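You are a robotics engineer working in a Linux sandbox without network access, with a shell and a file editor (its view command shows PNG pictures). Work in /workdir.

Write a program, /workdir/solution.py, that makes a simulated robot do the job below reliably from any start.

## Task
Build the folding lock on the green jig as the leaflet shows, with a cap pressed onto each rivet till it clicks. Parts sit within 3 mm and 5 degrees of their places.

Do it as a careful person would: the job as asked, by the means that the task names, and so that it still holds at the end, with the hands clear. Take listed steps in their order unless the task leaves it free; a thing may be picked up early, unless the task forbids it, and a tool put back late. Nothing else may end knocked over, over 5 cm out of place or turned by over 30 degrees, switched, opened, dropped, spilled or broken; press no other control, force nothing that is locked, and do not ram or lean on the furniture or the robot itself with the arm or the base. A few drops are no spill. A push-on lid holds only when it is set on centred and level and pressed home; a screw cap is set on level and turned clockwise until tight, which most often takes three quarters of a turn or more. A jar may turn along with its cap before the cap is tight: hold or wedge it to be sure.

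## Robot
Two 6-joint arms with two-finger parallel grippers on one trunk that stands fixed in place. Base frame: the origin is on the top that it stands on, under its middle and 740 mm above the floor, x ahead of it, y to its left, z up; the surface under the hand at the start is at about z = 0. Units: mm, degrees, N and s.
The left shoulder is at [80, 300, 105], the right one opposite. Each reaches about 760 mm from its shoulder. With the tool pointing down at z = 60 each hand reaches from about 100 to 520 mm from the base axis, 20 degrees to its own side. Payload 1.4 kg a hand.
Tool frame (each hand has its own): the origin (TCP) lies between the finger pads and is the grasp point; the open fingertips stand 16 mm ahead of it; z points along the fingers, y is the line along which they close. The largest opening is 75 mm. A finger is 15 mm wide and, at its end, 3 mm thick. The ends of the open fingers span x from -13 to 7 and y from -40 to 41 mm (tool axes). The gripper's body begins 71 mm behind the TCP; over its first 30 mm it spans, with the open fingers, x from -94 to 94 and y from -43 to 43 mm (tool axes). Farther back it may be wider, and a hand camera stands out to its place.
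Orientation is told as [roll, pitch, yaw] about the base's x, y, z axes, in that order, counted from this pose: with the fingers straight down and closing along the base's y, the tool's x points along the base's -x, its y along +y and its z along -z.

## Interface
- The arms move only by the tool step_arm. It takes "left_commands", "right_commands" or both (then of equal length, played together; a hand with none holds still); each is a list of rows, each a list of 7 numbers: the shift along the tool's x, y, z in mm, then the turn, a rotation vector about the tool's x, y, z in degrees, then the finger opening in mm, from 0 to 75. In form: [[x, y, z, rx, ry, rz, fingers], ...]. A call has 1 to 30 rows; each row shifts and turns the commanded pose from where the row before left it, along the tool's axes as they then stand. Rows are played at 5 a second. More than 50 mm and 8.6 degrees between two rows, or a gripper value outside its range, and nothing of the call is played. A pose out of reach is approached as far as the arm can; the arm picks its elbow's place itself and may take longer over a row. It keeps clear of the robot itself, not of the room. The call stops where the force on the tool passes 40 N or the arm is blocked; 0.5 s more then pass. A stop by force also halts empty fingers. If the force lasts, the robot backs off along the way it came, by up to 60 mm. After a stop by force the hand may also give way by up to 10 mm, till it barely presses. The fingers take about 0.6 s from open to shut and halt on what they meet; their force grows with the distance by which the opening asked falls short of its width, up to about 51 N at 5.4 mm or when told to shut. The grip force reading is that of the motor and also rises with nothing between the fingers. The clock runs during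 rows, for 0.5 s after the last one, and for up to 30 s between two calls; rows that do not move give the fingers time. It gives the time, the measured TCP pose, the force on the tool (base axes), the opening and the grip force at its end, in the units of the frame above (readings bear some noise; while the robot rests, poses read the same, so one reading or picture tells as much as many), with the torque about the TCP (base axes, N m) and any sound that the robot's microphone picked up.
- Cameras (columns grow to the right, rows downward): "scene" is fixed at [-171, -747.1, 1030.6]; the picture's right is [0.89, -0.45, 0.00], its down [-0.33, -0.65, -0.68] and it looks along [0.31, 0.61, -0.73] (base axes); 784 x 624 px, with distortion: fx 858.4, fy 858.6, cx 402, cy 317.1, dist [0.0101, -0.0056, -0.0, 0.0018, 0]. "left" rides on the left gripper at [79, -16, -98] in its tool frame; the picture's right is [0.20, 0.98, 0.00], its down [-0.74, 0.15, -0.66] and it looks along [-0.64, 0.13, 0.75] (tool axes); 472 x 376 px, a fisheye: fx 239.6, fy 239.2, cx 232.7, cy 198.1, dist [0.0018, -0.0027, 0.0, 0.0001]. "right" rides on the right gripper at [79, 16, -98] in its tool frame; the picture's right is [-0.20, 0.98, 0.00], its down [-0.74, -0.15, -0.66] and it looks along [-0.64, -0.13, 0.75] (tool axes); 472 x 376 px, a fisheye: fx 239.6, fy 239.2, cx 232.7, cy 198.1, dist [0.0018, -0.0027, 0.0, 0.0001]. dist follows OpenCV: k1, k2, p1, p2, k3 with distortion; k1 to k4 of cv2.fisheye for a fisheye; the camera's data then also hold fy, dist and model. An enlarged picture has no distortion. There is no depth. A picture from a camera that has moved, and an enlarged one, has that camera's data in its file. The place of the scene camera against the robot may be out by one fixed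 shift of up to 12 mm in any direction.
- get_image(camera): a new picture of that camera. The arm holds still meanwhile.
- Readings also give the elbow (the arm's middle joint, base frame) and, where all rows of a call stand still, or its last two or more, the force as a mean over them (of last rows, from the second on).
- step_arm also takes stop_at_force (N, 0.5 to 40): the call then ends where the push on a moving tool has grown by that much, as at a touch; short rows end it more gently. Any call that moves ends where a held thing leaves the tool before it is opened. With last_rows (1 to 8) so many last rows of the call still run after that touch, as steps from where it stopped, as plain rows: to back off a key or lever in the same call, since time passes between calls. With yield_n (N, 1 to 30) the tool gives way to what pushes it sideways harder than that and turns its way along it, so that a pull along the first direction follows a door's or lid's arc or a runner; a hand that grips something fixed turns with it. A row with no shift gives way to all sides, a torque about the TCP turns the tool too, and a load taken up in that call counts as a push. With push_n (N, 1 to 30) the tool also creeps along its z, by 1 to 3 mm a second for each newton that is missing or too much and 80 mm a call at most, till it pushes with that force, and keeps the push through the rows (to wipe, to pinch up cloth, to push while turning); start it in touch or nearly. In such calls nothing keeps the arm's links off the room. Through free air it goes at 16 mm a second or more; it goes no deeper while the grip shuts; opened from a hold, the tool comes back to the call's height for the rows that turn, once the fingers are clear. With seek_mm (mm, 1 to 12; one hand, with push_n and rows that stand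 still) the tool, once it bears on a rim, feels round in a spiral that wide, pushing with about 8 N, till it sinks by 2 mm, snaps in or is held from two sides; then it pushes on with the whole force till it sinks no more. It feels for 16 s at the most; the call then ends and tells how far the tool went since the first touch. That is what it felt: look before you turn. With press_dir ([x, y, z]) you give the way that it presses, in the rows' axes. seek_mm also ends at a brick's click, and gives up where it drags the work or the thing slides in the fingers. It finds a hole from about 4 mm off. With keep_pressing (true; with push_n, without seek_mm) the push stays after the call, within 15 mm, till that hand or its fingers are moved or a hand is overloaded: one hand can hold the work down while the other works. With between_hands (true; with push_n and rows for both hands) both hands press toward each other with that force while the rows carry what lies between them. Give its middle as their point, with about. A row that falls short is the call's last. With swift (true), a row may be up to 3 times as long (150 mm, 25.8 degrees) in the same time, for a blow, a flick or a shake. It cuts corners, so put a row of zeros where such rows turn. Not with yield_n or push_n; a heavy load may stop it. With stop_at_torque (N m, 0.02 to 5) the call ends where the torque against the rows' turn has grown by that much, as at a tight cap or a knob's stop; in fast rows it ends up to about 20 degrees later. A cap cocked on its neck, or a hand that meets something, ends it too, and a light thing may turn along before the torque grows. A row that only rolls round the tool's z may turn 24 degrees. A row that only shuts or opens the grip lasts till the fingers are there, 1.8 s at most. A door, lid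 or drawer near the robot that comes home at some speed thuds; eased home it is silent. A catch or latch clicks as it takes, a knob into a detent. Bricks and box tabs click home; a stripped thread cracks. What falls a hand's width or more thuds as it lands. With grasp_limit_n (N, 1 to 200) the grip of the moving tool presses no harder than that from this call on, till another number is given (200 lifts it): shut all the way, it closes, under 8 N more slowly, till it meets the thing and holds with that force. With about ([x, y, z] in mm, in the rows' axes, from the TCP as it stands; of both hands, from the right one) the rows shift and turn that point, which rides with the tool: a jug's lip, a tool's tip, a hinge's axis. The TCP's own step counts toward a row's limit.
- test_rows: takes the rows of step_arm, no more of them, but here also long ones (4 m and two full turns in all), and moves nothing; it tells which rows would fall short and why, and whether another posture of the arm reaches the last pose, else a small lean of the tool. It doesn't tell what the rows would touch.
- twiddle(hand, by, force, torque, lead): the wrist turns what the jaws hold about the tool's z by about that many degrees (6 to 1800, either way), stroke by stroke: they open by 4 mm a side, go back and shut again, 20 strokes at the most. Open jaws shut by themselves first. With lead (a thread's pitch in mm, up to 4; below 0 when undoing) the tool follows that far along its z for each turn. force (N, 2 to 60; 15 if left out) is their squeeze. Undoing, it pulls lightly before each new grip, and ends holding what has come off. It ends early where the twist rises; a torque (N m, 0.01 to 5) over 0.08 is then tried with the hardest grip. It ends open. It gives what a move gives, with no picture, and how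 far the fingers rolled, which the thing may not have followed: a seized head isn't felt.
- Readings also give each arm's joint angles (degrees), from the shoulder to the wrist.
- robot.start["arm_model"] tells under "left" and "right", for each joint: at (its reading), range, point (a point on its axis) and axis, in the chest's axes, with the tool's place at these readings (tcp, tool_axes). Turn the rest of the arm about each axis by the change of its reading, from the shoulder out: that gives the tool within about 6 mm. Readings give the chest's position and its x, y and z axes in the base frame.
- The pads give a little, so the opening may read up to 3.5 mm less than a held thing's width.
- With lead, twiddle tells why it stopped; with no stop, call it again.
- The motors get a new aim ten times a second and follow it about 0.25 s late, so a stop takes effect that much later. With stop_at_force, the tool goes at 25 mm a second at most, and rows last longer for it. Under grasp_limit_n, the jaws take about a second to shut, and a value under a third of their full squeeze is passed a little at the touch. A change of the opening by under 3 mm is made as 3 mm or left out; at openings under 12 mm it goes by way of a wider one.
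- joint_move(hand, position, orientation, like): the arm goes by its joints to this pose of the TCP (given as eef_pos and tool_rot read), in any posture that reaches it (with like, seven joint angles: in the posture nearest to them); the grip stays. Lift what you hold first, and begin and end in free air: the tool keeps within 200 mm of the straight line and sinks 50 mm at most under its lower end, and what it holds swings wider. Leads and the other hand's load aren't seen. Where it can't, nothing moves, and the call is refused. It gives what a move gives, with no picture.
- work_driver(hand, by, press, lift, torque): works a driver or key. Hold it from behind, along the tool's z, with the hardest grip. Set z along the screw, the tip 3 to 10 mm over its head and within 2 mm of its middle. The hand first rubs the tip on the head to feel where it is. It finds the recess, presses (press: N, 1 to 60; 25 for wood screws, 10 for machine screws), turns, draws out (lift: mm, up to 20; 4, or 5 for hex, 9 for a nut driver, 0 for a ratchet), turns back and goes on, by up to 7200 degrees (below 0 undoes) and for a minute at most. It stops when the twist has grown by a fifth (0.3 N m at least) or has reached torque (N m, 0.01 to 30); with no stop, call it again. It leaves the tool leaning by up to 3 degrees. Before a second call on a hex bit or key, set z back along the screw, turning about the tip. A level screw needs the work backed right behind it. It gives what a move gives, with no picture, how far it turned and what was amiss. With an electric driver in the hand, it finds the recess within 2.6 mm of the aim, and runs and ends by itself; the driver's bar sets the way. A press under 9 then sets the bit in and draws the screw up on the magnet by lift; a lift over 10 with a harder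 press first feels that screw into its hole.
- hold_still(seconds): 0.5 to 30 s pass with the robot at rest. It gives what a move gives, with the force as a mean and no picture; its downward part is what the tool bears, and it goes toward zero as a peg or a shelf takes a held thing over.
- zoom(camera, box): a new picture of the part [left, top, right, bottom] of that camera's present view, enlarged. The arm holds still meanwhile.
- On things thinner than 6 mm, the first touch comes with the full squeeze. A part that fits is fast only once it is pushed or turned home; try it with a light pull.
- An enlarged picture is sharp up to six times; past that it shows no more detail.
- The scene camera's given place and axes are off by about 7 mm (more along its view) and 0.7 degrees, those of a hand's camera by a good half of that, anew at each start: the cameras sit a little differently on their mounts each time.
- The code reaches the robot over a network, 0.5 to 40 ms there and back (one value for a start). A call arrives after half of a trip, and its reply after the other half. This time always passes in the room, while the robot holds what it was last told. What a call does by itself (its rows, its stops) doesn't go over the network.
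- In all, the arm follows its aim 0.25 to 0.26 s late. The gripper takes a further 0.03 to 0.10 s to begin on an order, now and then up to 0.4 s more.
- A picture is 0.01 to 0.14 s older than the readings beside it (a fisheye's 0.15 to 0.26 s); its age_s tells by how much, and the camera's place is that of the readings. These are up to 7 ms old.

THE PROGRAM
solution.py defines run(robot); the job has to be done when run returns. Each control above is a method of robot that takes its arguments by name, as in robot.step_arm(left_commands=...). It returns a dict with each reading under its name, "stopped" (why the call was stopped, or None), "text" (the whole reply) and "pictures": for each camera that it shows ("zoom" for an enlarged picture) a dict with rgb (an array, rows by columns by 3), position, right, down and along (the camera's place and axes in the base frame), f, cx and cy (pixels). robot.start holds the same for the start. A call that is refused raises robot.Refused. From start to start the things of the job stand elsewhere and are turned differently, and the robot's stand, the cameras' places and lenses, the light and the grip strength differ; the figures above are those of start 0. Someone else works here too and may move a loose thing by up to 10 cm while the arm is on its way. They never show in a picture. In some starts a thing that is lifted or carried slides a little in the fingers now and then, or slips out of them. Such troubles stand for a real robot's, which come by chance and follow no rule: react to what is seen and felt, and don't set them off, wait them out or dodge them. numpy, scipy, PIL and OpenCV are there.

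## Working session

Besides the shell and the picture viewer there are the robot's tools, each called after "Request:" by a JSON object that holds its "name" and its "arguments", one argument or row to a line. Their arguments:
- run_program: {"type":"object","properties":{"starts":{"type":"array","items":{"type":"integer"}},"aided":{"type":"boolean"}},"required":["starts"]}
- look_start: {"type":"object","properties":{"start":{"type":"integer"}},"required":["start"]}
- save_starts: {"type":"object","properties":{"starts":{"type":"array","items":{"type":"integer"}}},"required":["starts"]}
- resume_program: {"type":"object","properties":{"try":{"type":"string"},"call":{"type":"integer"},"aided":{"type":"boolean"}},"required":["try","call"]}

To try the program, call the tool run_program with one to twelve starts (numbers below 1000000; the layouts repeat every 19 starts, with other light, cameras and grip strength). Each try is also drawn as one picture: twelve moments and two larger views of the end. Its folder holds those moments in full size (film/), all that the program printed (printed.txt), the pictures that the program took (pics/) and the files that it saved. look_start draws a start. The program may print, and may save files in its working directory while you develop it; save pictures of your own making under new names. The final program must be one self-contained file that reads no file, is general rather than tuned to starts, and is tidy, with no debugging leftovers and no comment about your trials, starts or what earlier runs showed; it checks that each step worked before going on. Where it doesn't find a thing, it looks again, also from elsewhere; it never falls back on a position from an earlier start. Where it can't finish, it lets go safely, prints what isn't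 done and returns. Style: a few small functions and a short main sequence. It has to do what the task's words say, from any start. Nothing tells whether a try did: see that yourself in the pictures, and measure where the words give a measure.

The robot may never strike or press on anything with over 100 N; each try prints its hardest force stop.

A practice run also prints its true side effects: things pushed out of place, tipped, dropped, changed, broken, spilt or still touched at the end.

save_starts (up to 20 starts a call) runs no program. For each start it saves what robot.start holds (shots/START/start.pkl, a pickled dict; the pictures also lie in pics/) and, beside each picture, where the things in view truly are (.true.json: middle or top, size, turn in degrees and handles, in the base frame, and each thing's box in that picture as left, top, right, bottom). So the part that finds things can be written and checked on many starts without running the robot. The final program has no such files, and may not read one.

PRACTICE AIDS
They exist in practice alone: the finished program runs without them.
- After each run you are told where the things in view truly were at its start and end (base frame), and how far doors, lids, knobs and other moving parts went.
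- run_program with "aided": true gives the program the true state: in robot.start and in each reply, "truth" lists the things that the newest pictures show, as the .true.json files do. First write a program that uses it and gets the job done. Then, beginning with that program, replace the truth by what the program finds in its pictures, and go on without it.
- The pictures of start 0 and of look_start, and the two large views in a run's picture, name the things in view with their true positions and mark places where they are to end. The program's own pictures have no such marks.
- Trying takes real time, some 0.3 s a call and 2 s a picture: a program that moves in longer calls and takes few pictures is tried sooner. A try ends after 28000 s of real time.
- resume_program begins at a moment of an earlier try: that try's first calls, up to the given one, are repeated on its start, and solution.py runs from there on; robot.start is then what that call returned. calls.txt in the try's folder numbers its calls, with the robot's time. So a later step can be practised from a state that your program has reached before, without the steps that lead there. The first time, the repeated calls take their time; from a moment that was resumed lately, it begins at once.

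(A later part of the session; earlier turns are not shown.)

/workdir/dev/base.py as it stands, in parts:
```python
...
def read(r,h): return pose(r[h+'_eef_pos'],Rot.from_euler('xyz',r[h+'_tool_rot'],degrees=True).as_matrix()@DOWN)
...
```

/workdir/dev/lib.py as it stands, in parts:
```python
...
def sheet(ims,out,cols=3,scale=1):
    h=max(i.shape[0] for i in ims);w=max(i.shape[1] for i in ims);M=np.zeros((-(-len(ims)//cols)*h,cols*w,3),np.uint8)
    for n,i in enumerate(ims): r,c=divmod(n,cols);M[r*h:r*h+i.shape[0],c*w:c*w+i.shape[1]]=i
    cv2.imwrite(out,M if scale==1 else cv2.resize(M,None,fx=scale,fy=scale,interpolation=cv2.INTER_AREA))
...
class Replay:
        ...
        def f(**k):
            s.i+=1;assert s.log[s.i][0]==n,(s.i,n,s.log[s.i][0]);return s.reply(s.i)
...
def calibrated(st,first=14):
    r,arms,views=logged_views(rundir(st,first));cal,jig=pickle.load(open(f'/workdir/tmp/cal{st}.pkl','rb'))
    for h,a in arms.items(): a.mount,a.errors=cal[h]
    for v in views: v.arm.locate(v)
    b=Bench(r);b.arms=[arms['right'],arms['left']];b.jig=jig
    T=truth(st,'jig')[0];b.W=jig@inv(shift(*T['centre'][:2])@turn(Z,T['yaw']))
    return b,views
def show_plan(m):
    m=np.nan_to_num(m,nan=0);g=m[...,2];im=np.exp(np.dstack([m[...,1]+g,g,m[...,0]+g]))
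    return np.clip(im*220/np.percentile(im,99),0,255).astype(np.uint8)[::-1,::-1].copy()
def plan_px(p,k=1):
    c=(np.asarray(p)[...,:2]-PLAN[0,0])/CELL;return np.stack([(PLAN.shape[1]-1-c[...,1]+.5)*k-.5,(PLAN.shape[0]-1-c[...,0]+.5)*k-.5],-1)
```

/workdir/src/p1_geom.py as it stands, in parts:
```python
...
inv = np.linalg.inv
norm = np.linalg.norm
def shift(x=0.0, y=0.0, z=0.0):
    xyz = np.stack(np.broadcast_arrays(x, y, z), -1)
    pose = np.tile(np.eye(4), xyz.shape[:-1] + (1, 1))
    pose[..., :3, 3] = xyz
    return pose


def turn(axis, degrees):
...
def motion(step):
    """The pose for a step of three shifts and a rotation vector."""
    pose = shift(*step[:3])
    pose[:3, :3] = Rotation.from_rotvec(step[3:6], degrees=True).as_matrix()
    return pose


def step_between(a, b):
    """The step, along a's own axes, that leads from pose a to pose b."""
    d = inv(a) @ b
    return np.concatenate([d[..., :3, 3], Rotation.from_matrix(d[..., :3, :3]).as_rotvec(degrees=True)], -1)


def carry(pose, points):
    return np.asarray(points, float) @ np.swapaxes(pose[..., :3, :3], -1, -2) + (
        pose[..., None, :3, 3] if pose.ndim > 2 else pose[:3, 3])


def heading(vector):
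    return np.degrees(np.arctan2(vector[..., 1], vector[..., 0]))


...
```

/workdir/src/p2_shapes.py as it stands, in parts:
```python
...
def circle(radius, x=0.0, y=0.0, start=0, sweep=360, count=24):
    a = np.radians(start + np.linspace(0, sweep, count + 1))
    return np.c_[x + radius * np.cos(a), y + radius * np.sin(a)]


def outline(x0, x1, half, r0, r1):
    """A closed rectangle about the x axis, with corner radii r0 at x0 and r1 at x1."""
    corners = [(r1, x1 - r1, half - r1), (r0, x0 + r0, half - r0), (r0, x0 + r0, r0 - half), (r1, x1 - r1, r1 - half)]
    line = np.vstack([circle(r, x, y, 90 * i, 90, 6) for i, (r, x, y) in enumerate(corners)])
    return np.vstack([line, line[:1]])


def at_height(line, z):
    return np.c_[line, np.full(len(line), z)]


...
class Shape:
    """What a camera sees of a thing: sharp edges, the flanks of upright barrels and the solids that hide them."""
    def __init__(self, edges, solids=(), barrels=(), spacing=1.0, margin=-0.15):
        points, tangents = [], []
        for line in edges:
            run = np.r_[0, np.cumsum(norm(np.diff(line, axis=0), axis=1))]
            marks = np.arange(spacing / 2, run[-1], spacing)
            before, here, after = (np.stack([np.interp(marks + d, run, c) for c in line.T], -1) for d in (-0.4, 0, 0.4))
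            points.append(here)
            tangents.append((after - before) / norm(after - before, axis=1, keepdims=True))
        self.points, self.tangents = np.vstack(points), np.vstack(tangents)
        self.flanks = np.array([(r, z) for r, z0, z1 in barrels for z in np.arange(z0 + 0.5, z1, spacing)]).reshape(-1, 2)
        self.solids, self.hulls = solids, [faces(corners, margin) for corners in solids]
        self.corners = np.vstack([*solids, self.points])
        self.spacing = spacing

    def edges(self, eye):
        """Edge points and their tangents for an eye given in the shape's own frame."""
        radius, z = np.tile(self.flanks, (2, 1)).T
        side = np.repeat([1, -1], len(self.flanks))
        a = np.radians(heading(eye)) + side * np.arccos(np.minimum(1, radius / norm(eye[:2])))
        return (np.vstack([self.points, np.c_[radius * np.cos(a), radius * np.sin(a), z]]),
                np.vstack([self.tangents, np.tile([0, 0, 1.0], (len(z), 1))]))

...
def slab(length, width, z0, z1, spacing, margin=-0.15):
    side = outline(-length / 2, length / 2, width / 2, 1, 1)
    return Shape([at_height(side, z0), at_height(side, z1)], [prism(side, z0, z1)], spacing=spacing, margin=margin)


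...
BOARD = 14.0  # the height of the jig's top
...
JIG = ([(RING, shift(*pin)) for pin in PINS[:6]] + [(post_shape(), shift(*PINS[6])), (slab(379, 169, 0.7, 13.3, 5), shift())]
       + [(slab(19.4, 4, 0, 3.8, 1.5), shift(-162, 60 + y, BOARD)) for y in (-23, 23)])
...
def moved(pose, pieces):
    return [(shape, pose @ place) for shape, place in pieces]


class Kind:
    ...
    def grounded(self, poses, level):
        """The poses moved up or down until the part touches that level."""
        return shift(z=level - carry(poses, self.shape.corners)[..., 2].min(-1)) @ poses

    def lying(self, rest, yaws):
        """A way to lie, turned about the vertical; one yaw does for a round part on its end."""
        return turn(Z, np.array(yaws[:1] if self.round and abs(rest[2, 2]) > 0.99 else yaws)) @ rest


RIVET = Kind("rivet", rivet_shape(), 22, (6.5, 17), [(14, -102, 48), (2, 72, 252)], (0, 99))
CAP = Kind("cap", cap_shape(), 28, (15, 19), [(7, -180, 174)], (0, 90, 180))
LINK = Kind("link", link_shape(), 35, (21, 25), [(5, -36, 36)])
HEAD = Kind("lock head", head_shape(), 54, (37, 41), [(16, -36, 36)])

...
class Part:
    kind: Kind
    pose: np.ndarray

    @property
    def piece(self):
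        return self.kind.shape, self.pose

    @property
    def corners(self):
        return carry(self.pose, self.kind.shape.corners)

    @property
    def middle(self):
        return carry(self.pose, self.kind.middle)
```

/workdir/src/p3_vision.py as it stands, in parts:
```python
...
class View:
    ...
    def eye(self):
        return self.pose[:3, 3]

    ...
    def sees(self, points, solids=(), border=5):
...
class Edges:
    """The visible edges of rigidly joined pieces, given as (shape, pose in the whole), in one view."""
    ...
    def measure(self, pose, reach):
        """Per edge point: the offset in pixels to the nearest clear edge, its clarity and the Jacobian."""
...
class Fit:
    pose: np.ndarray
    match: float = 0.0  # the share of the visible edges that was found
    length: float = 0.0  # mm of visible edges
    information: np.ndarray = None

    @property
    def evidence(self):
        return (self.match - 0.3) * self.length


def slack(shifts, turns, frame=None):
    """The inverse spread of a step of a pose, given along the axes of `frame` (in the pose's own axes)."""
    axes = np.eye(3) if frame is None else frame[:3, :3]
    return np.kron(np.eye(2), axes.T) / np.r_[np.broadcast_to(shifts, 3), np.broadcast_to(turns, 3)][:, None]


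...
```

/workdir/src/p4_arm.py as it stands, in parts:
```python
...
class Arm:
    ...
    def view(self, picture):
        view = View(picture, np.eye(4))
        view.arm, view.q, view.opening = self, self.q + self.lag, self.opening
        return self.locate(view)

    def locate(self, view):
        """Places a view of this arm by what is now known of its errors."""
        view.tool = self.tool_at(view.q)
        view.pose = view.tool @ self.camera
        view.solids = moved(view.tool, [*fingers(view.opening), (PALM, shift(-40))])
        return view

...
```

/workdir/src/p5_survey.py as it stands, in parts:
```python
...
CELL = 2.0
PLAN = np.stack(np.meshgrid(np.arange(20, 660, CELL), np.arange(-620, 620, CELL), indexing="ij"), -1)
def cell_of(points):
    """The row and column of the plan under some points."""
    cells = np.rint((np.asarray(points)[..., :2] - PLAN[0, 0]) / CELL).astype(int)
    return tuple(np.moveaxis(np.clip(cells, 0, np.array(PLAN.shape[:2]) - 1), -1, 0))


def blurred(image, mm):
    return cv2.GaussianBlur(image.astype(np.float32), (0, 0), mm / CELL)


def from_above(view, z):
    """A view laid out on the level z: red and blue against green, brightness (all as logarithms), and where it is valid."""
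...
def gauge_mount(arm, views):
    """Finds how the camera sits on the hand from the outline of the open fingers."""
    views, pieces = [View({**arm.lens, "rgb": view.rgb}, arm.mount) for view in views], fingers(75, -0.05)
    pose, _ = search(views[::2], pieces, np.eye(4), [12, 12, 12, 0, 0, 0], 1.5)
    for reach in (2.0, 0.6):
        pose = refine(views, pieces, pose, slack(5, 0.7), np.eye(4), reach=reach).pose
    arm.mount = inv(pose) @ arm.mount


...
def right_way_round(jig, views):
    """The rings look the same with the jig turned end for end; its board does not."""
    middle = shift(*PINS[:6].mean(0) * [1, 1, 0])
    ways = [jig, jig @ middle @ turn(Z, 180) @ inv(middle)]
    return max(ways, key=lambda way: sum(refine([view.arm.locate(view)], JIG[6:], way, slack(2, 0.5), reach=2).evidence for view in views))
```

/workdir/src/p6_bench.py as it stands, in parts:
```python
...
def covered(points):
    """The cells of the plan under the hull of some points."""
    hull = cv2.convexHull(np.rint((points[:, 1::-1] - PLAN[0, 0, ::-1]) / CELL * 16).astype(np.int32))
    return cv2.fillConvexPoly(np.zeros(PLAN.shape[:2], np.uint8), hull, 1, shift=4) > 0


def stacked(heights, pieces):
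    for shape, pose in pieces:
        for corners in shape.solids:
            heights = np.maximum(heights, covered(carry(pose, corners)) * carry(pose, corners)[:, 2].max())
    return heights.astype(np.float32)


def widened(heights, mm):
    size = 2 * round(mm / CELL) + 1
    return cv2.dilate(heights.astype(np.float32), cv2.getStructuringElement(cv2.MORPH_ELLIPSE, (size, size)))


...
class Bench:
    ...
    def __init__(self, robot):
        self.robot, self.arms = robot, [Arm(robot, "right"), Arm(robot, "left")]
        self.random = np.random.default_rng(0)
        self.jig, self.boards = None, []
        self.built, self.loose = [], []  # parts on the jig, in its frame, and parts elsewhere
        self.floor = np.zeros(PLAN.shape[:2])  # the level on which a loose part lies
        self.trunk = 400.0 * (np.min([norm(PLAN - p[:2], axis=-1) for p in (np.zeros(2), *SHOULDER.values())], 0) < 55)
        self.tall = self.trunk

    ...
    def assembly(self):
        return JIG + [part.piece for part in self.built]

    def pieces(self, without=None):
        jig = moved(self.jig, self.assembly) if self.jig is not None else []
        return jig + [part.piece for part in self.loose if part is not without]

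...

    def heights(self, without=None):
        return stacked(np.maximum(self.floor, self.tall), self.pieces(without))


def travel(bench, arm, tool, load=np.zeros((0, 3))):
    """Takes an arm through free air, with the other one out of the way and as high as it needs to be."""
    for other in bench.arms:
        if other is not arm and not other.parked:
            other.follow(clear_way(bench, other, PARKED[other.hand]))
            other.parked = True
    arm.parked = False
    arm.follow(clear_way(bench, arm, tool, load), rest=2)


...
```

View /workdir/tmp/m.png

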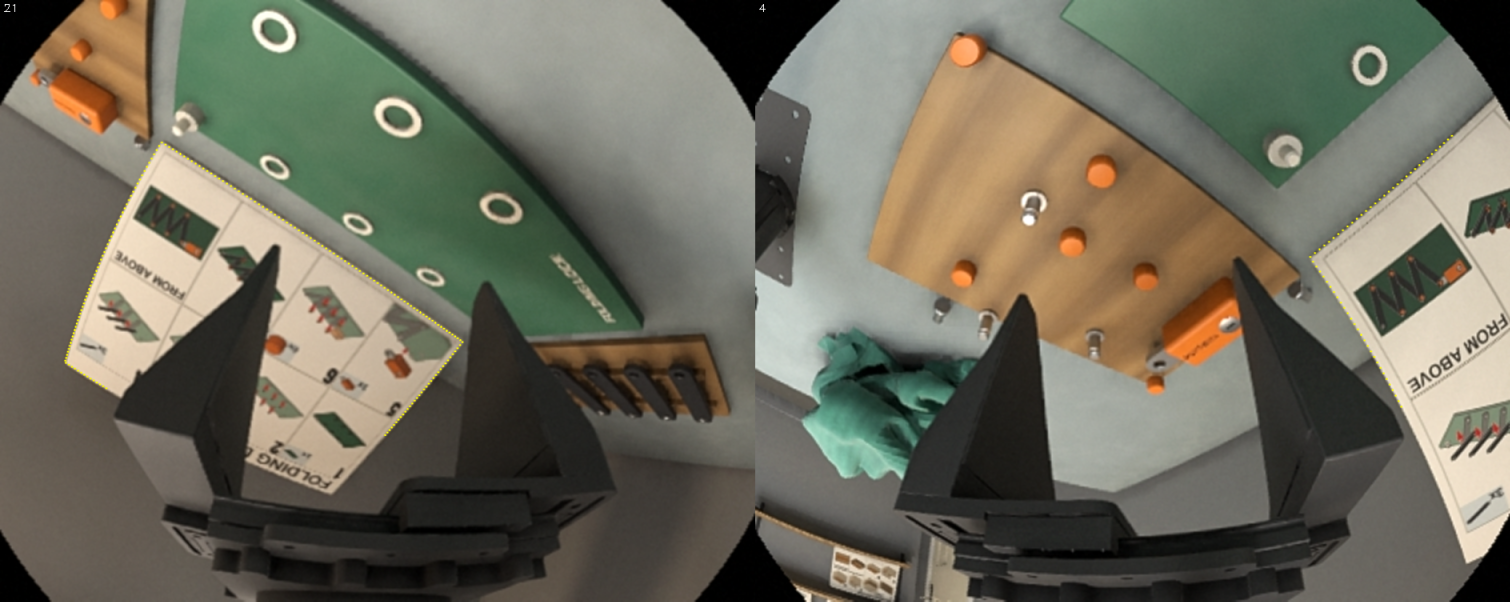

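```bash
cd /workdir; python3 - <<'E'
import re
s=open('src/p3_vision.py').read()
a=s.index('def slack(');
new='''def base_axes(pose):
    """Turns a step along a pose's own axes into one along the axes of the views' frame."""
    return np.kron(np.eye(2), pose[:3, :3])


def edges_in(views, pieces, pose, around):
    return [edges for edges in (Edges(view, pieces, pose, around) for view in views) if edges.count > 3]


def search(views, pieces, poses, reaches, pitch, around=()):
    """The pose that the views bear out best, within three shifts and three turns of any of some poses."""
    size = np.ptp(np.vstack([carry(place, shape.corners) for shape, place in pieces]), axis=0).max()
    pitches = np.repeat([pitch, np.degrees(2 * pitch / size)], 3)
    counts = np.rint(np.array(reaches) / pitches).astype(int)
    marks = np.indices(2 * counts + 1).reshape(6, -1).T - counts
    grid, best = marks[norm(marks[:, :3] / (counts[:3] + 0.5), axis=1) <= 1] * pitches, []
    for pose in poses:
        steps, seen = grid @ base_axes(pose), edges_in(views, pieces, pose, around)
        support = sum((edges.support(pose, steps, 0.7 * pitch) * np.sqrt(edges.count) for edges in seen), -1e-6 * norm(steps, axis=1))
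        best.append((support.max(), pose @ motion(steps[support.argmax()])))
    return max(best, key=lambda b: b[0])[1]


def refine(views, pieces, pose, spread, prior=None, around=(), reach=1.0):
    """Fits the pose of some pieces to the edges in the views; it is thought to lie within `spread` of the prior."""
    prior, seen = pose if prior is None else prior, edges_in(views, pieces, pose, around)
    if not seen:
        return Fit(pose)
    holding = base_axes(prior).T @ np.diag(1 / np.square(spread)) @ base_axes(prior)
    scale = np.concatenate([np.full(edges.count, edges.scale) for edges in seen])
    for width in [*np.geomspace(reach, 0.2, 5), 0.2]:
        found, clarity, jacobian = (np.concatenate(a) for a in zip(*(edges.measure(pose, width) for edges in seen)))
        tolerance, sigma = np.maximum(0.8, 0.7 * width * scale), np.maximum(0.5, 0.12 * scale)
        step, away = np.zeros(6), step_between(prior, pose)
        for _ in range(4):
            agreement = clarity / (1 + ((found - jacobian @ step) / tolerance) ** 2) ** 2
            weighted = jacobian.T * agreement / np.maximum(sigma, 0.5 * tolerance) ** 2 / 4
            step = np.linalg.solve(weighted @ jacobian + holding, weighted @ found - holding @ away)
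        pose = pose @ motion(step)
    lengths = np.concatenate([edges.lengths for edges in seen])
    close = clarity * np.exp(-0.5 * ((found - jacobian @ step) / np.maximum(0.8, 0.2 * scale)) ** 2)
    return Fit(pose, np.average(close, weights=lengths), lengths.sum())


def find(views, pieces, poses, reaches, pitch, spread, around=()):
    """A search followed by a coarse and a fine fit."""
    prior = search(views, pieces, poses, reaches, pitch, around)
    pose = refine(views, pieces, prior, spread, prior, around, 1.3 * pitch).pose
    return refine(views, pieces, pose, spread, prior, around, 0.5 * pitch)


'''
s=s[:a]+new
s=s.replace("    information: np.ndarray = None\n","")
open('src/p3_vision.py','w').write(s)
s=open('src/p5_survey.py').read()
old=s[s.index("    pose, _ = search(views[::2]"):s.index("    arm.mount = inv(pose)")]
s=s.replace(old,"    pose = find(views, pieces, [np.eye(4)], [12, 12, 12, 0, 0, 0], 1.5, [5, 5, 5, 0.7, 0.7, 0.7]).pose\n")
s=s.replace("    return max(ways, key=lambda way: sum(refine([view.arm.locate(view)], JIG[6:], way, slack(2, 0.5), reach=2).evidence for view in views))",
"    spread = [2, 2, 2, 0.5, 0.5, 0.5]\n    return max(ways, key=lambda way: sum(refine([view.arm.locate(view)], JIG[6:], way, spread, reach=2).evidence for view in views))")
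open('src/p5_survey.py','w').write(s)
E
cat > src/p7_scan.py <<'E'
# ---------------------------------------------------------------- mapping the top

TRAY = [(slab(299, 189, 0.3, 9, 5), np.eye(4))]
LEAFLET = [(Shape([at_height(outline(0, 297, 210, 1, 1), 0)], spacing=5), shift(z=4.5) @ turn(Y, -60.5))]
FLAT = [5, 5, 0.3, 0.1, 0.1, 3]  # the spread of a pose on a known level


def nearest_views(views, z):
    """The views laid out on the level z, and where each is among the nearest."""
    pictures, seen = (np.array(a) for a in zip(*(from_above(view, z) for view in views)))
    distances = np.where(seen, [norm(PLAN - view.eye[:2], axis=-1) for view in views], np.inf)
    return pictures, distances < np.minimum(450, distances.min(0) + 130)


def mosaic(pictures, used):
    """The median of the pictures, in tints and brightness against the bare top."""
    ranked = np.sort(np.where(used[..., None], pictures, np.inf), 0)
    picture = np.take_along_axis(ranked, np.maximum(0, used.sum(0) - 1)[None, ..., None] // 2, 0)[0]
    return np.where(used.any(0)[..., None], picture - np.median(picture[used.any(0) & (PLAN[..., 0] < 400)], 0), 0)


def depth_in(mask):
    """How far each cell lies inside a mask, in mm."""
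    return cv2.distanceTransform(mask.astype(np.uint8), cv2.DIST_L2, 5) * CELL


def patches(mask, least, thinnest, gaps=0.0):
    """The patches of a mask of at least so many square mm, without their thin parts and with their gaps filled."""
    mask = depth_in(depth_in(depth_in(mask) <= thinnest / 2) <= (thinnest + gaps) / 2) > gaps / 2
    count, labels, stats, _ = cv2.connectedComponentsWithStats(mask.astype(np.uint8))
    return [labels == i for i in range(1, count) if stats[i, 4] * CELL ** 2 > least]


def place_of(patch):
    """The middle of a patch, with x along its length."""
    points = PLAN[patch]
    return shift(*points.mean(0)) @ turn(Z, heading(np.linalg.eigh(np.cov(points.T))[1][:, 1]))


def leaflet_heights(bench, views):
    """The leaflet stands somewhere beyond the jig."""
    far_end = carry(bench.jig, JIG[7][0].corners)[:, 0].max()
    places = [shift(far_end + x, bench.jig[1, 3] + y) for x in (20, 80, 140) for y in range(-150, 151, 60)]
    fit = find(views[::2], LEAFLET, places, [40, 40, 0, 0, 0, 4], 5, [10, 10, 2, 0.3, 1, 3])
    if fit.match < 0.5:
        return np.clip(2 * (PLAN[..., 0] - far_end), 0, 400)
    x, y, _ = carry(inv(fit.pose), at_height(PLAN.reshape(-1, 2), 0)).T.reshape(3, *PLAN.shape[:2])
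    return widened(np.clip(6 + 1.8 * x, 0, 270) * (abs(y) < 210), 4)


def chart(bench, views):
    """Maps the wooden boards on which the parts lie, the leaflet and any heap of cloth."""
    red, blue, _ = np.moveaxis(mosaic(*nearest_views(views, 8)), -1, 0)
    bench.floor = np.zeros(PLAN.shape[:2])
    for patch in patches((red - blue > 0.35) & (red < 0.7), 20000, 10, 44):
        poses = place_of(patch) @ turn(Z, [-12, -6, 0, 6, 12])
        bench.floor = stacked(bench.floor, moved(find(views, TRAY, poses, [30, 30, 0, 0, 0, 3], 3, FLAT).pose, TRAY))
    bench.tall = np.maximum(bench.trunk, leaflet_heights(bench, views))
    for patch in patches((red < -0.3) & (bench.tall == 0) & (widened(stacked(0, moved(bench.jig, JIG)), 20) == 0), 2500, 8, 30):
        bench.tall = np.maximum(bench.tall, patch * np.minimum(130, 40 + 2 * depth_in(patch)))


E
cat > dev/s12.py <<'E'
exec(open('dev/lib.py').read())
ims=[]
_find=find
def find(*a,**k):
    t=time.time();f=_find(*a,**k);p=inv(b.W)@f.pose;print('   ',p[:3,3],'%.1f'%heading(p[:3,0]),'%.2f %.1fs'%(f.match,time.time()-t));return f
for st in [20,21,22,26,32,36,23,25]:
    b,views=calibrated(st);t=time.time();chart(b,views);print(st,'%.1f'%(time.time()-t))
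    h=b.heights();ims.append(cv2.applyColorMap((np.sqrt(h/400)*255).astype(np.uint8)[::-1,::-1],cv2.COLORMAP_TURBO)//2+show_plan(mosaic(*nearest_views(views,8)))//2)
sheet(ims,'tmp/m.png',2,1.0)
E
python3 dev/s12.py
```

```text
    [ 364.89 -258.58   -1.48] 178.9 0.66 1.2s
    [374.43 385.16  -0.82] 179.9 0.60 0.8s
    [518.11  65.4    0.15] -0.0 0.88 1.7s
20 5.0
    [325.5  435.25  -0.65] 180.0 0.65 0.9s
    [ 325.88 -205.07   -1.62] -180.0 0.63 1.0s
    [468.41 115.34   0.16] -0.1 0.83 1.8s
21 4.7
    [324.89 334.92  -1.1 ] 180.0 0.65 1.0s
    [ 325.58 -304.88   -1.48] -180.0 0.64 0.9s
    [467.94  15.79   0.47] -0.0 0.89 1.9s
22 4.9
    [ 362.81 -370.91   -1.41] -176.4 0.66 1.1s
    [376.89 284.92  -0.57] 179.8 0.62 0.8s
    [519.43 -35.19  -0.1 ] -0.4 0.83 1.1s
26 4.1
    [ 375.41 -254.89   -1.6 ] -179.9 0.71 1.2s
    [374.77 385.07  -1.06] 179.9 0.65 0.8s
    [518.38  65.49  -0.27] -0.1 0.90 1.1s
32 4.2
    [ 321.16 -263.53   -1.6 ] -178.6 0.67 1.1s
    [324.69 385.11  -0.94] 180.0 0.66 1.0s
    [468.3   65.57   0.06] 0.1 0.88 1.7s
36 4.9
    [ 325.31 -304.89   -1.45] -180.0 0.69 1.0s
    [325.12 334.79  -1.02] 180.0 0.67 0.8s
    [468.2   15.36   0.1 ] -0.1 0.90 1.9s
23 4.8
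    [ 374.6  -155.05   -2.04] -180.0 0.64 1.2s
    [374.52 485.37  -1.  ] -180.0 0.61 0.7s
    [518.74 165.78  -0.34] -0.1 0.87 1.4s
25 4.4
```

View /workdir/tmp/m.png

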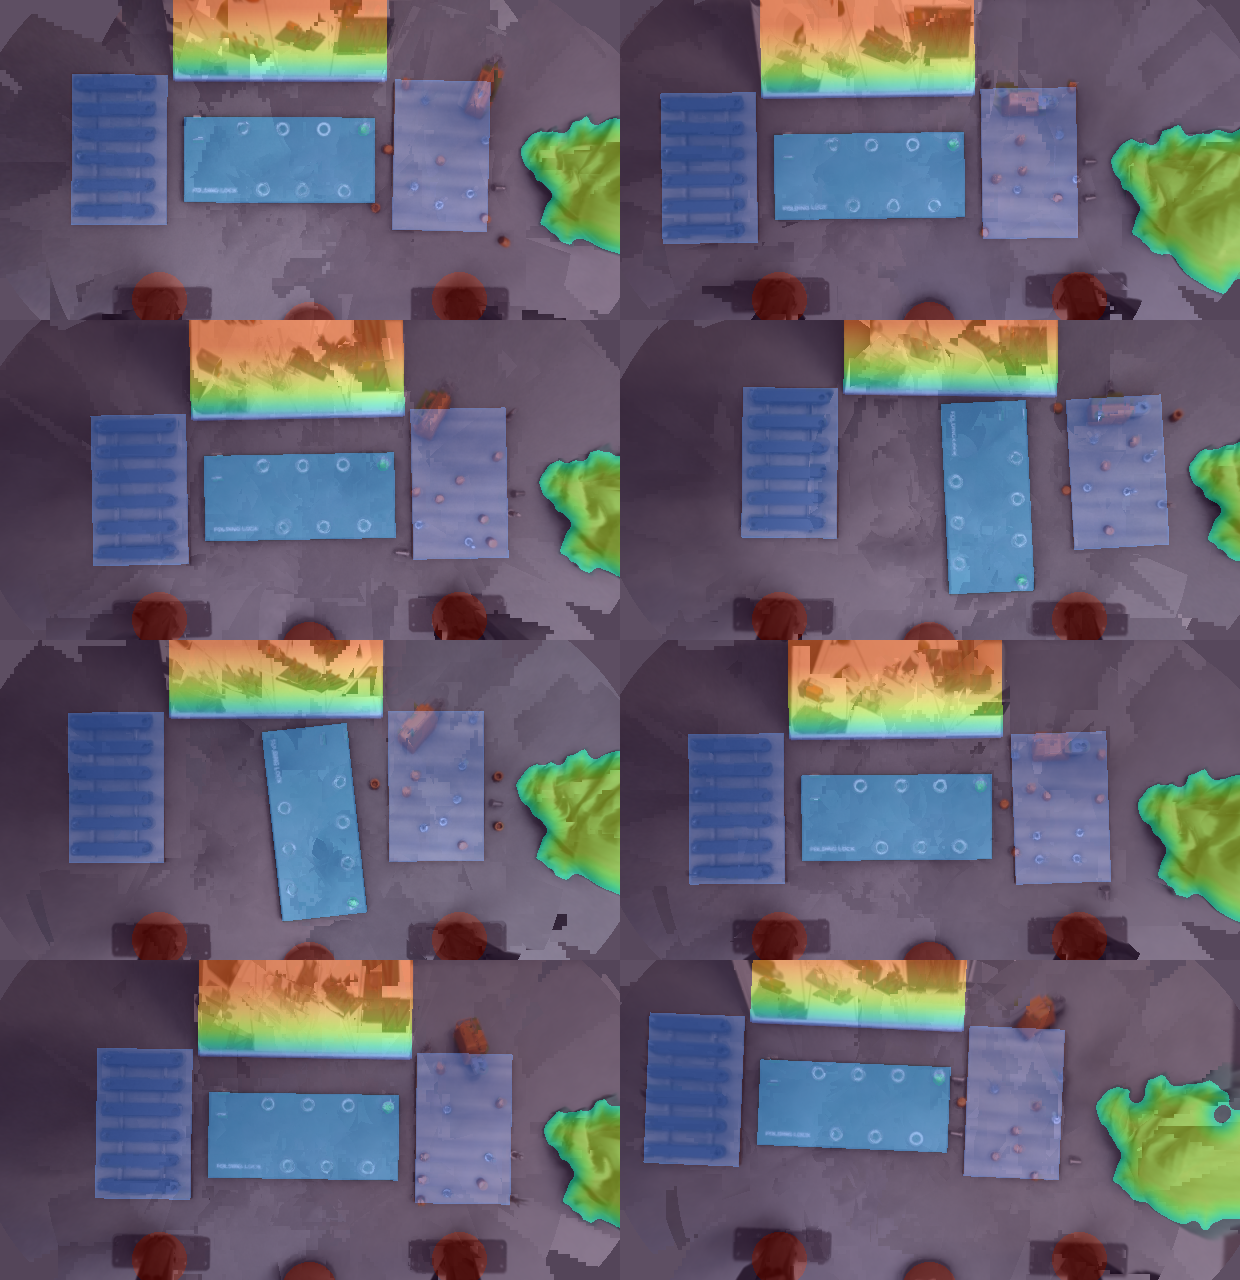

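```bash
cd /workdir; python3 - <<'E'
s=open('src/p7_scan.py').read()
s=s.replace("slab(299, 189, 0.3, 9, 5)","slab(299, 189, 0.3, 8, 5)")
s=s.replace("""        bench.floor = stacked(bench.floor, moved(find(views, TRAY, poses, [30, 30, 0, 0, 0, 3], 3, FLAT).pose, TRAY))
""","""        fit = find(views, TRAY, poses, [30, 30, 0, 0, 0, 3], 3, FLAT)
        bench.floor[covered(carry(fit.pose, TRAY[0][0].corners))] = 9
""")
s+='''# ---------------------------------------------------------------- finding the parts

def oddness(picture):
    """How much each place differs from the 4 cm around it."""
    coarse = np.clip(picture * [100, 100, 40] + [128, 128, 0], 0, 255).astype(np.uint8)
    return norm((coarse - cv2.medianBlur(coarse, 21).astype(np.float32)) / [67, 67, 40], axis=-1)


def suspects(bench, views):
    """The places that look like loose parts, as (kind, pose on the plan)."""
    pictures, used = nearest_views(views, bench.levels() + 7)
    red, blue, bright = np.moveaxis(mosaic(pictures, used), -1, 0)
    odd = blurred((np.array([oddness(p) for p in pictures]) * used).sum(0) / np.maximum(1, used.sum(0)), 3)
    free = (widened(bench.tall, 4) == 0) & (widened(stacked(0, moved(bench.jig, bench.assembly)) > BOARD, 5) == 0) & (PLAN[..., 0] > 100)
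    found = []
    for kind, mask, least in ((LINK, (bright < -0.9) & (red < 0.25), 2000), (HEAD, red > 0.7, 1500)):
        for patch in patches(mask & free, least, 14, 4):
            found.append((kind, place_of(patch)))
            free &= widened(patch, 10) == 0
    ridge = np.max([cv2.erode(odd, line) for line in LINES], 0)
    for i, j in np.argwhere(free & (odd - ridge > 0.1) & (odd == widened(odd, 18))):
        found.append((CAP if blurred(red, 4)[i, j] > 0.62 else RIVET, shift(*PLAN[i, j]), (odd - ridge)[i, j], blurred(red, 4)[i, j]))
    return found


'''
s=s.replace("FLAT = [","LINES = [(abs(np.tensordot([np.cos(a), np.sin(a)], np.indices((21, 21)) - 10, 1)) < 0.6).astype(np.uint8) for a in np.radians(range(0, 180, 6))]\nFLAT = [")
open('src/p7_scan.py','w').write(s)
s=open('src/p6_bench.py').read()
s=s.replace('''    def heights(self, without=None):''','''    def levels(self):
        """The height of whatever a loose part would lie on."""
        return np.maximum(self.floor, BOARD * covered(carry(self.jig, JIG[7][0].corners)))

    def heights(self, without=None):''')
s=s.replace("self.jig, self.boards = None, []","self.jig = None")
open('src/p6_bench.py','w').write(s)
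E
cat > dev/s12.py <<'E'
exec(open('dev/lib.py').read())
ims=[]
for st in [20,21,22,26,32,36,23,25]:
    b,views=calibrated(st);chart(b,views);t=time.time();F=suspects(b,views);print(st,'%.1f'%(time.time()-t))
    im=cv2.resize(show_plan(mosaic(*nearest_views(views,b.levels()+7))),None,fx=1.25,fy=1.25);ims.append(im)
    for f in F:
        u=tuple(int(x) for x in plan_px(f[1][:3,3],1.25));col={'cap':(0,255,255),'rivet':(255,0,0),'link':(0,255,0),'lock head':(255,0,255)}[f[0].name]
        cv2.circle(im,u,10,col)
        if len(f)>2: cv2.putText(im,'%d/%d'%(f[2]*100,f[3]*100),(u[0]+9,u[1]),0,.35,(255,255,255))
        else: cv2.line(im,u,tuple(int(x) for x in plan_px(carry(f[1],[60,0,0]),1.25)),col)
sheet(ims,'tmp/m.png',2,1.0)
E
python3 dev/s12.py
```

```text
20 1.7
21 1.7
22 1.9
26 1.8
32 1.8
36 1.8
23 1.7
25 1.8/workdir/src/p7_scan.py:25: RuntimeWarning: overflow encountered in multiply
  return cv2.distanceTransform(mask.astype(np.uint8), cv2.DIST_L2, 5) * CELL
```

View /workdir/tmp/m.png

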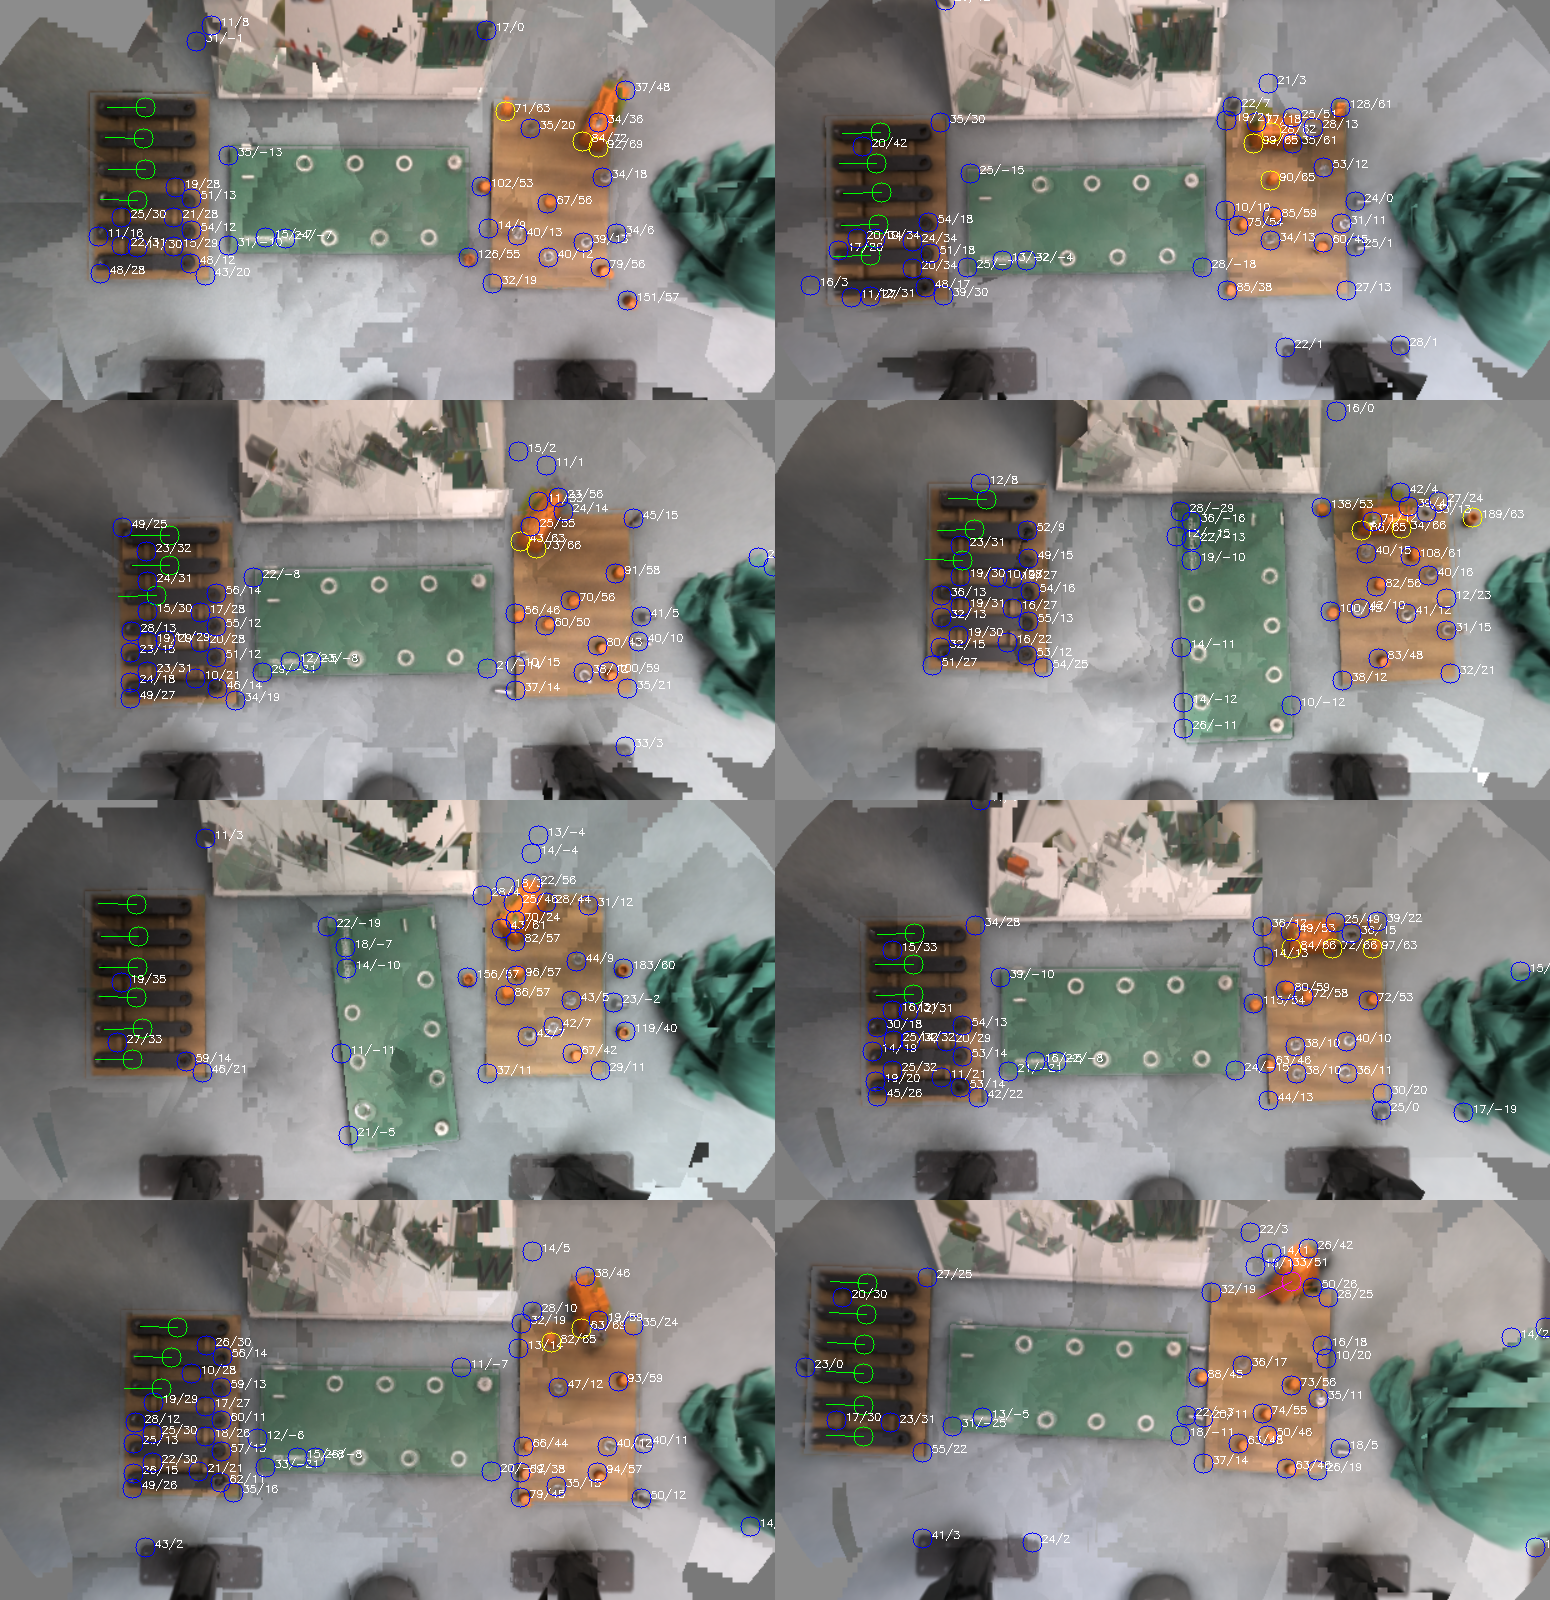

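```bash
cd /workdir; python3 - <<'E'
s=open('src/p7_scan.py').read()
s=s[:s.index("# ---------------------------------------------------------------- finding the parts")]
s=s.replace("""    return np.where(used.any(0)[..., None], picture - np.median(picture[used.any(0) & (PLAN[..., 0] < 400)], 0), 0)
""","""    return np.where(used.any(0)[..., None], picture - np.median(picture[used.any(0) & (PLAN[..., 0] < 400)], 0), 0)
""")
s=s.replace("cv2.DIST_L2, 5) * CELL","cv2.DIST_L2, 5).clip(0, 1000) * CELL")
s=s.replace("""    bench.floor = np.zeros(PLAN.shape[:2])
""","""    bench.boards = []
""")
s=s.replace("""        fit = find(views, TRAY, poses, [30, 30, 0, 0, 0, 3], 3, FLAT)
        bench.floor[covered(carry(fit.pose, TRAY[0][0].corners))] = 9
""","""        pose = find(views, TRAY, poses, [30, 30, 0, 0, 0, 3], 3, FLAT).pose
        bench.boards.append((TRAY[0][0], shift(*pose[:2, 3], 1) @ turn(Z, heading(pose[:3, 0]))))
""")
s+='''# ---------------------------------------------------------------- finding the parts

def shadow(view, corners, z):
    """The cells of the level z that some corners cover in a view."""
    way = corners - view.eye
    return covered(view.eye + way * (z - view.eye[2]) / way[:, 2:])


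def large_suspects(bench, views):
    """Dark bars and large orange patches, as (kind, pose on the plan)."""
    red, blue, bright = np.moveaxis(mosaic(*nearest_views(views, 20)), -1, 0)
    bare, wood = bench.heights() == 0, np.percentile(red[bench.levels() == 9], 75) if bench.boards else 0.35
    bright = bright - blurred(bright * bare, 50) / (blurred(bare, 50) + 1e-6)
    free = (bench.tall == 0) & (widened(stacked(0, moved(bench.jig, bench.assembly[len(JIG):])), 6) == 0) & (PLAN[..., 0] > 100)
    masks = (LINK, (bright < -0.55) & (abs(red - 0.05) < 0.15), 1800), (HEAD, red > wood + 0.13, 1200)
    return [(kind, place_of(patch)) for kind, mask, least in masks for patch in patches(mask & free, least, 14, 4)]


def oddness(bench, view, z):
    """How much each place differs from the surface that it is on, and where that can be told."""
    picture, seen = from_above(view, z)
    coarse = np.clip(picture * [100, 100, 40] + [128, 128, 0], 0, 255).astype(np.uint8)
    slabs = [carry(pose, shape.corners) for shape, pose in bench.slabs]
    bare = ~np.any([shadow(view, corners, z) for corners in slabs], 0)
    for shape, pose in moved(bench.jig, bench.assembly) + [part.piece for part in bench.loose if not part.kind.round]:
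        if shape is not JIG[7][0]:
            seen &= ~shadow(view, carry(pose, shape.corners), z)
    odd, told = np.zeros(seen.shape), np.zeros(seen.shape)
    neutral = (np.indices(seen.shape).sum(0) % 2 * 255).astype(np.uint8)[..., None]
    for surface in [bare] + [shadow(view, corners[corners[:, 2] > 5], z) for corners in slabs]:
        inside = depth_in(surface & seen) > 2.5
        usual = cv2.medianBlur(np.where(inside[..., None], coarse, neutral), 21).astype(np.float32)
        odd, told = odd + inside * norm((coarse - usual) / [67, 67, 40], axis=-1), told + inside
    return odd, told * np.exp(-norm(PLAN - view.eye[:2], axis=-1) / 70)


def small_suspects(bench, views):
    """Spots that differ from their surface, the plainest first, as (kind, pose on the plan)."""
    odd, weights = np.moveaxis([oddness(bench, view, 10) for view in views], 1, 0)
    odd = blurred((odd * weights).sum(0), 4) / (blurred(weights.sum(0), 4) + 0.02)
    red = blurred(mosaic(*nearest_views(views, 14))[..., 0], 3)
    free = (widened(bench.tall, 4) == 0) & (PLAN[..., 0] > 100)
    cells = sorted(map(tuple, np.argwhere(free & (odd > 0.12) & (odd == widened(odd, 16)))), key=lambda cell: -odd[cell])
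    return [(CAP if widened(red, 6)[cell] > 0.45 and odd[cell] > 0.5 else RIVET, shift(*PLAN[cell]), odd[cell], widened(red, 6)[cell]) for cell in cells]


def recognise(bench, views, kind, place, reach=14):
    """The best fit of a part of some kind near a pose on the plan, whichever way up it lies."""
    yaws = [-6, 6, 174, 186] if kind is LINK else np.arange(0, 360, 20)
    levels = np.unique(bench.levels()[cell_of(carry(place, at_height(circle(10), 0)))])
    levels = np.unique([*levels, *(levels[levels == 9] + 8 * (kind is LINK))])
    around, pitch, fits = bench.near(place[:3, 3]), 1.3 if kind.round else 2.5, []
    for rest in kind.rests:
        poses = np.vstack([place @ kind.grounded(kind.lying(rest, yaws), level) for level in levels])
        reaches = [reach, reach, 0, 0, 0, (7 if kind is LINK else 10) * (len(poses) > len(levels))]
        fits.append(find(views, kind.pieces, poses, reaches, pitch, [4, 4, 1, 1, 1, 8], around))
    return max(fits, key=lambda fit: fit.evidence)


'''
open('src/p7_scan.py','w').write(s)
s=open('src/p6_bench.py').read()
s=s.replace("self.jig = None\n","self.jig, self.boards = None, []\n")
s=s.replace("        self.floor = np.zeros(PLAN.shape[:2])  # the level on which a loose part lies\n","")
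a=s.index("    def pieces(self");b=s.index("def travel(")
s=s[:a]+'''    @property
    def slabs(self):
        return self.boards + moved(self.jig, JIG[7:8])

    def pieces(self, without=None):
        jig = moved(self.jig, self.assembly) if self.jig is not None else []
        return self.boards + jig + [part.piece for part in self.loose if part is not without]

    def near(self, point, without=None):
        """The pieces that may hide something at this point."""
        return [(shape, pose) for shape, pose in self.pieces(without) if norm(pose[:2, 3] - point[:2]) < 60 + shape.radius]

    def levels(self):
        """The height of whatever a loose part would lie on."""
        return stacked(0, self.slabs).round().clip(0, BOARD - 1) + (stacked(0, self.slabs) > 12)

    def heights(self, without=None):
        return stacked(self.tall, self.pieces(without))


'''+s[b:]
s=s.replace("stacked(0, self.slabs).round().clip(0, BOARD - 1) + (stacked(0, self.slabs) > 12)","np.maximum(stacked(0, self.boards), BOARD * (stacked(0, self.slabs[-1:]) > 0))")
open('src/p6_bench.py','w').write(s)
s=open('src/p2_shapes.py').read()
s=s.replace("        self.spacing = spacing\n","        self.spacing, self.radius = spacing, norm(self.corners, axis=1).max()\n")
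open('src/p2_shapes.py','w').write(s)
s=open('src/p6_bench.py').read()
s=s.replace("    return heights.astype(np.float32)\n","    return heights + np.zeros(PLAN.shape[:2], np.float32)\n")
open('src/p6_bench.py','w').write(s)
E
cat > dev/s12.py <<'E'
exec(open('dev/lib.py').read())
ims=[]
def closest(views,p,n=4):
    return sorted([v for v in views if v.sees(p[None,:3,3]+[0,0,10]).all()],key=lambda v:norm(v.eye[:2]-p[:2,3]))[:n]
for st in [20,21,22,26,32,36,23,25]:
    b,views=calibrated(st);chart(b,views);t=time.time();L=large_suspects(b,views);out=''
    for k,p in L:
        f=recognise(b,closest(views,p),k,p,20);q=inv(b.W)@f.pose
        out+=' %s %.0f,%.0f,%.1f/%.0f %.2f;'%(k.name[:2],*q[:3,3],heading(q[:3,0]),f.match)
        if f.match>.3: b.loose.append(Part(k,f.pose))
    F=small_suspects(b,views);print(st,'%.1f'%(time.time()-t),out)
    im=cv2.resize(show_plan(mosaic(*nearest_views(views,b.levels()+7))),None,fx=1.25,fy=1.25);ims.append(im)
    for f in L+F:
        u=tuple(int(x) for x in plan_px(f[1][:3,3],1.25));col={'cap':(0,255,255),'rivet':(255,0,0),'link':(0,255,0),'lock head':(255,0,255)}[f[0].name]
        cv2.circle(im,u,10,col)
        if len(f)>2: cv2.putText(im,'%d/%d'%(f[2]*100,f[3]*100),(u[0]+9,u[1]),0,.35,(255,255,255))
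        else: cv2.line(im,u,tuple(int(x) for x in plan_px(carry(f[1],[60,0,0]),1.25)),col)
sheet(ims,'tmp/m.png',2,1.0)
E
python3 dev/s12.py
```

```text
20 7.6  li 256,385,18.3/90 0.60; li 304,386,18.1/90 0.55; li 351,385,18.4/90 0.61; li 399,385,18.5/90 0.58; li 447,385,17.8/90 0.56; li 495,386,18.0/90 0.58; lo 479,-335,7.9/-22 0.57;
21 7.3  li 206,435,16.9/90 0.58; li 254,436,16.8/90 0.58; li 302,436,16.6/90 0.63; li 350,436,16.0/90 0.55; li 397,435,17.0/90 0.60; li 446,436,16.2/90 0.63; lo 437,-188,9.4/-90 0.57;
22 7.3  li 205,335,15.4/90 0.66; li 254,335,16.3/90 0.64; li 302,335,15.7/90 0.62; li 349,335,16.1/90 0.69; li 397,335,15.9/90 0.69; li 446,335,15.8/90 0.63; lo 451,-251,10.1/-31 0.54;
26 6.9  li 258,287,16.3/90 0.64; li 306,286,16.8/89 0.65; li 354,286,17.1/90 0.70; li 402,286,17.1/90 0.70; li 450,285,16.9/90 0.68; li 498,285,17.4/90 0.66; lo 475,-348,8.0/-87 0.56;
32 7.0  li 256,385,16.6/90 0.69; li 303,385,16.3/90 0.63; li 351,385,16.3/90 0.71; li 399,385,16.6/90 0.69; li 447,386,16.3/90 0.66; li 495,386,16.9/90 0.64; lo 478,-220,8.5/-42 0.60;
36 7.0  li 206,385,17.3/90 0.62; li 253,385,16.6/90 0.61; li 301,386,16.3/90 0.62; li 349,386,16.7/90 0.64; li 397,385,16.6/90 0.61; li 445,386,16.9/90 0.62; lo 433,-245,8.5/-89 0.75;
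23 7.0  li 205,335,15.5/90 0.70; li 254,335,16.7/90 0.66; li 349,335,16.0/90 0.69; li 397,335,16.1/90 0.69; li 446,335,15.9/90 0.69; lo 491,-314,1.4/-158 0.40;
25 7.3  li 84,324,-5.4/-89 0.32; li 254,487,15.6/90 0.48; li 303,486,15.7/90 0.55; li 351,486,15.6/90 0.48; li 400,487,15.2/90 0.58; li 448,487,15.8/90 0.54; li 497,487,16.0/90 0.53; lo 536,-190,7.4/-53 0.41;
```

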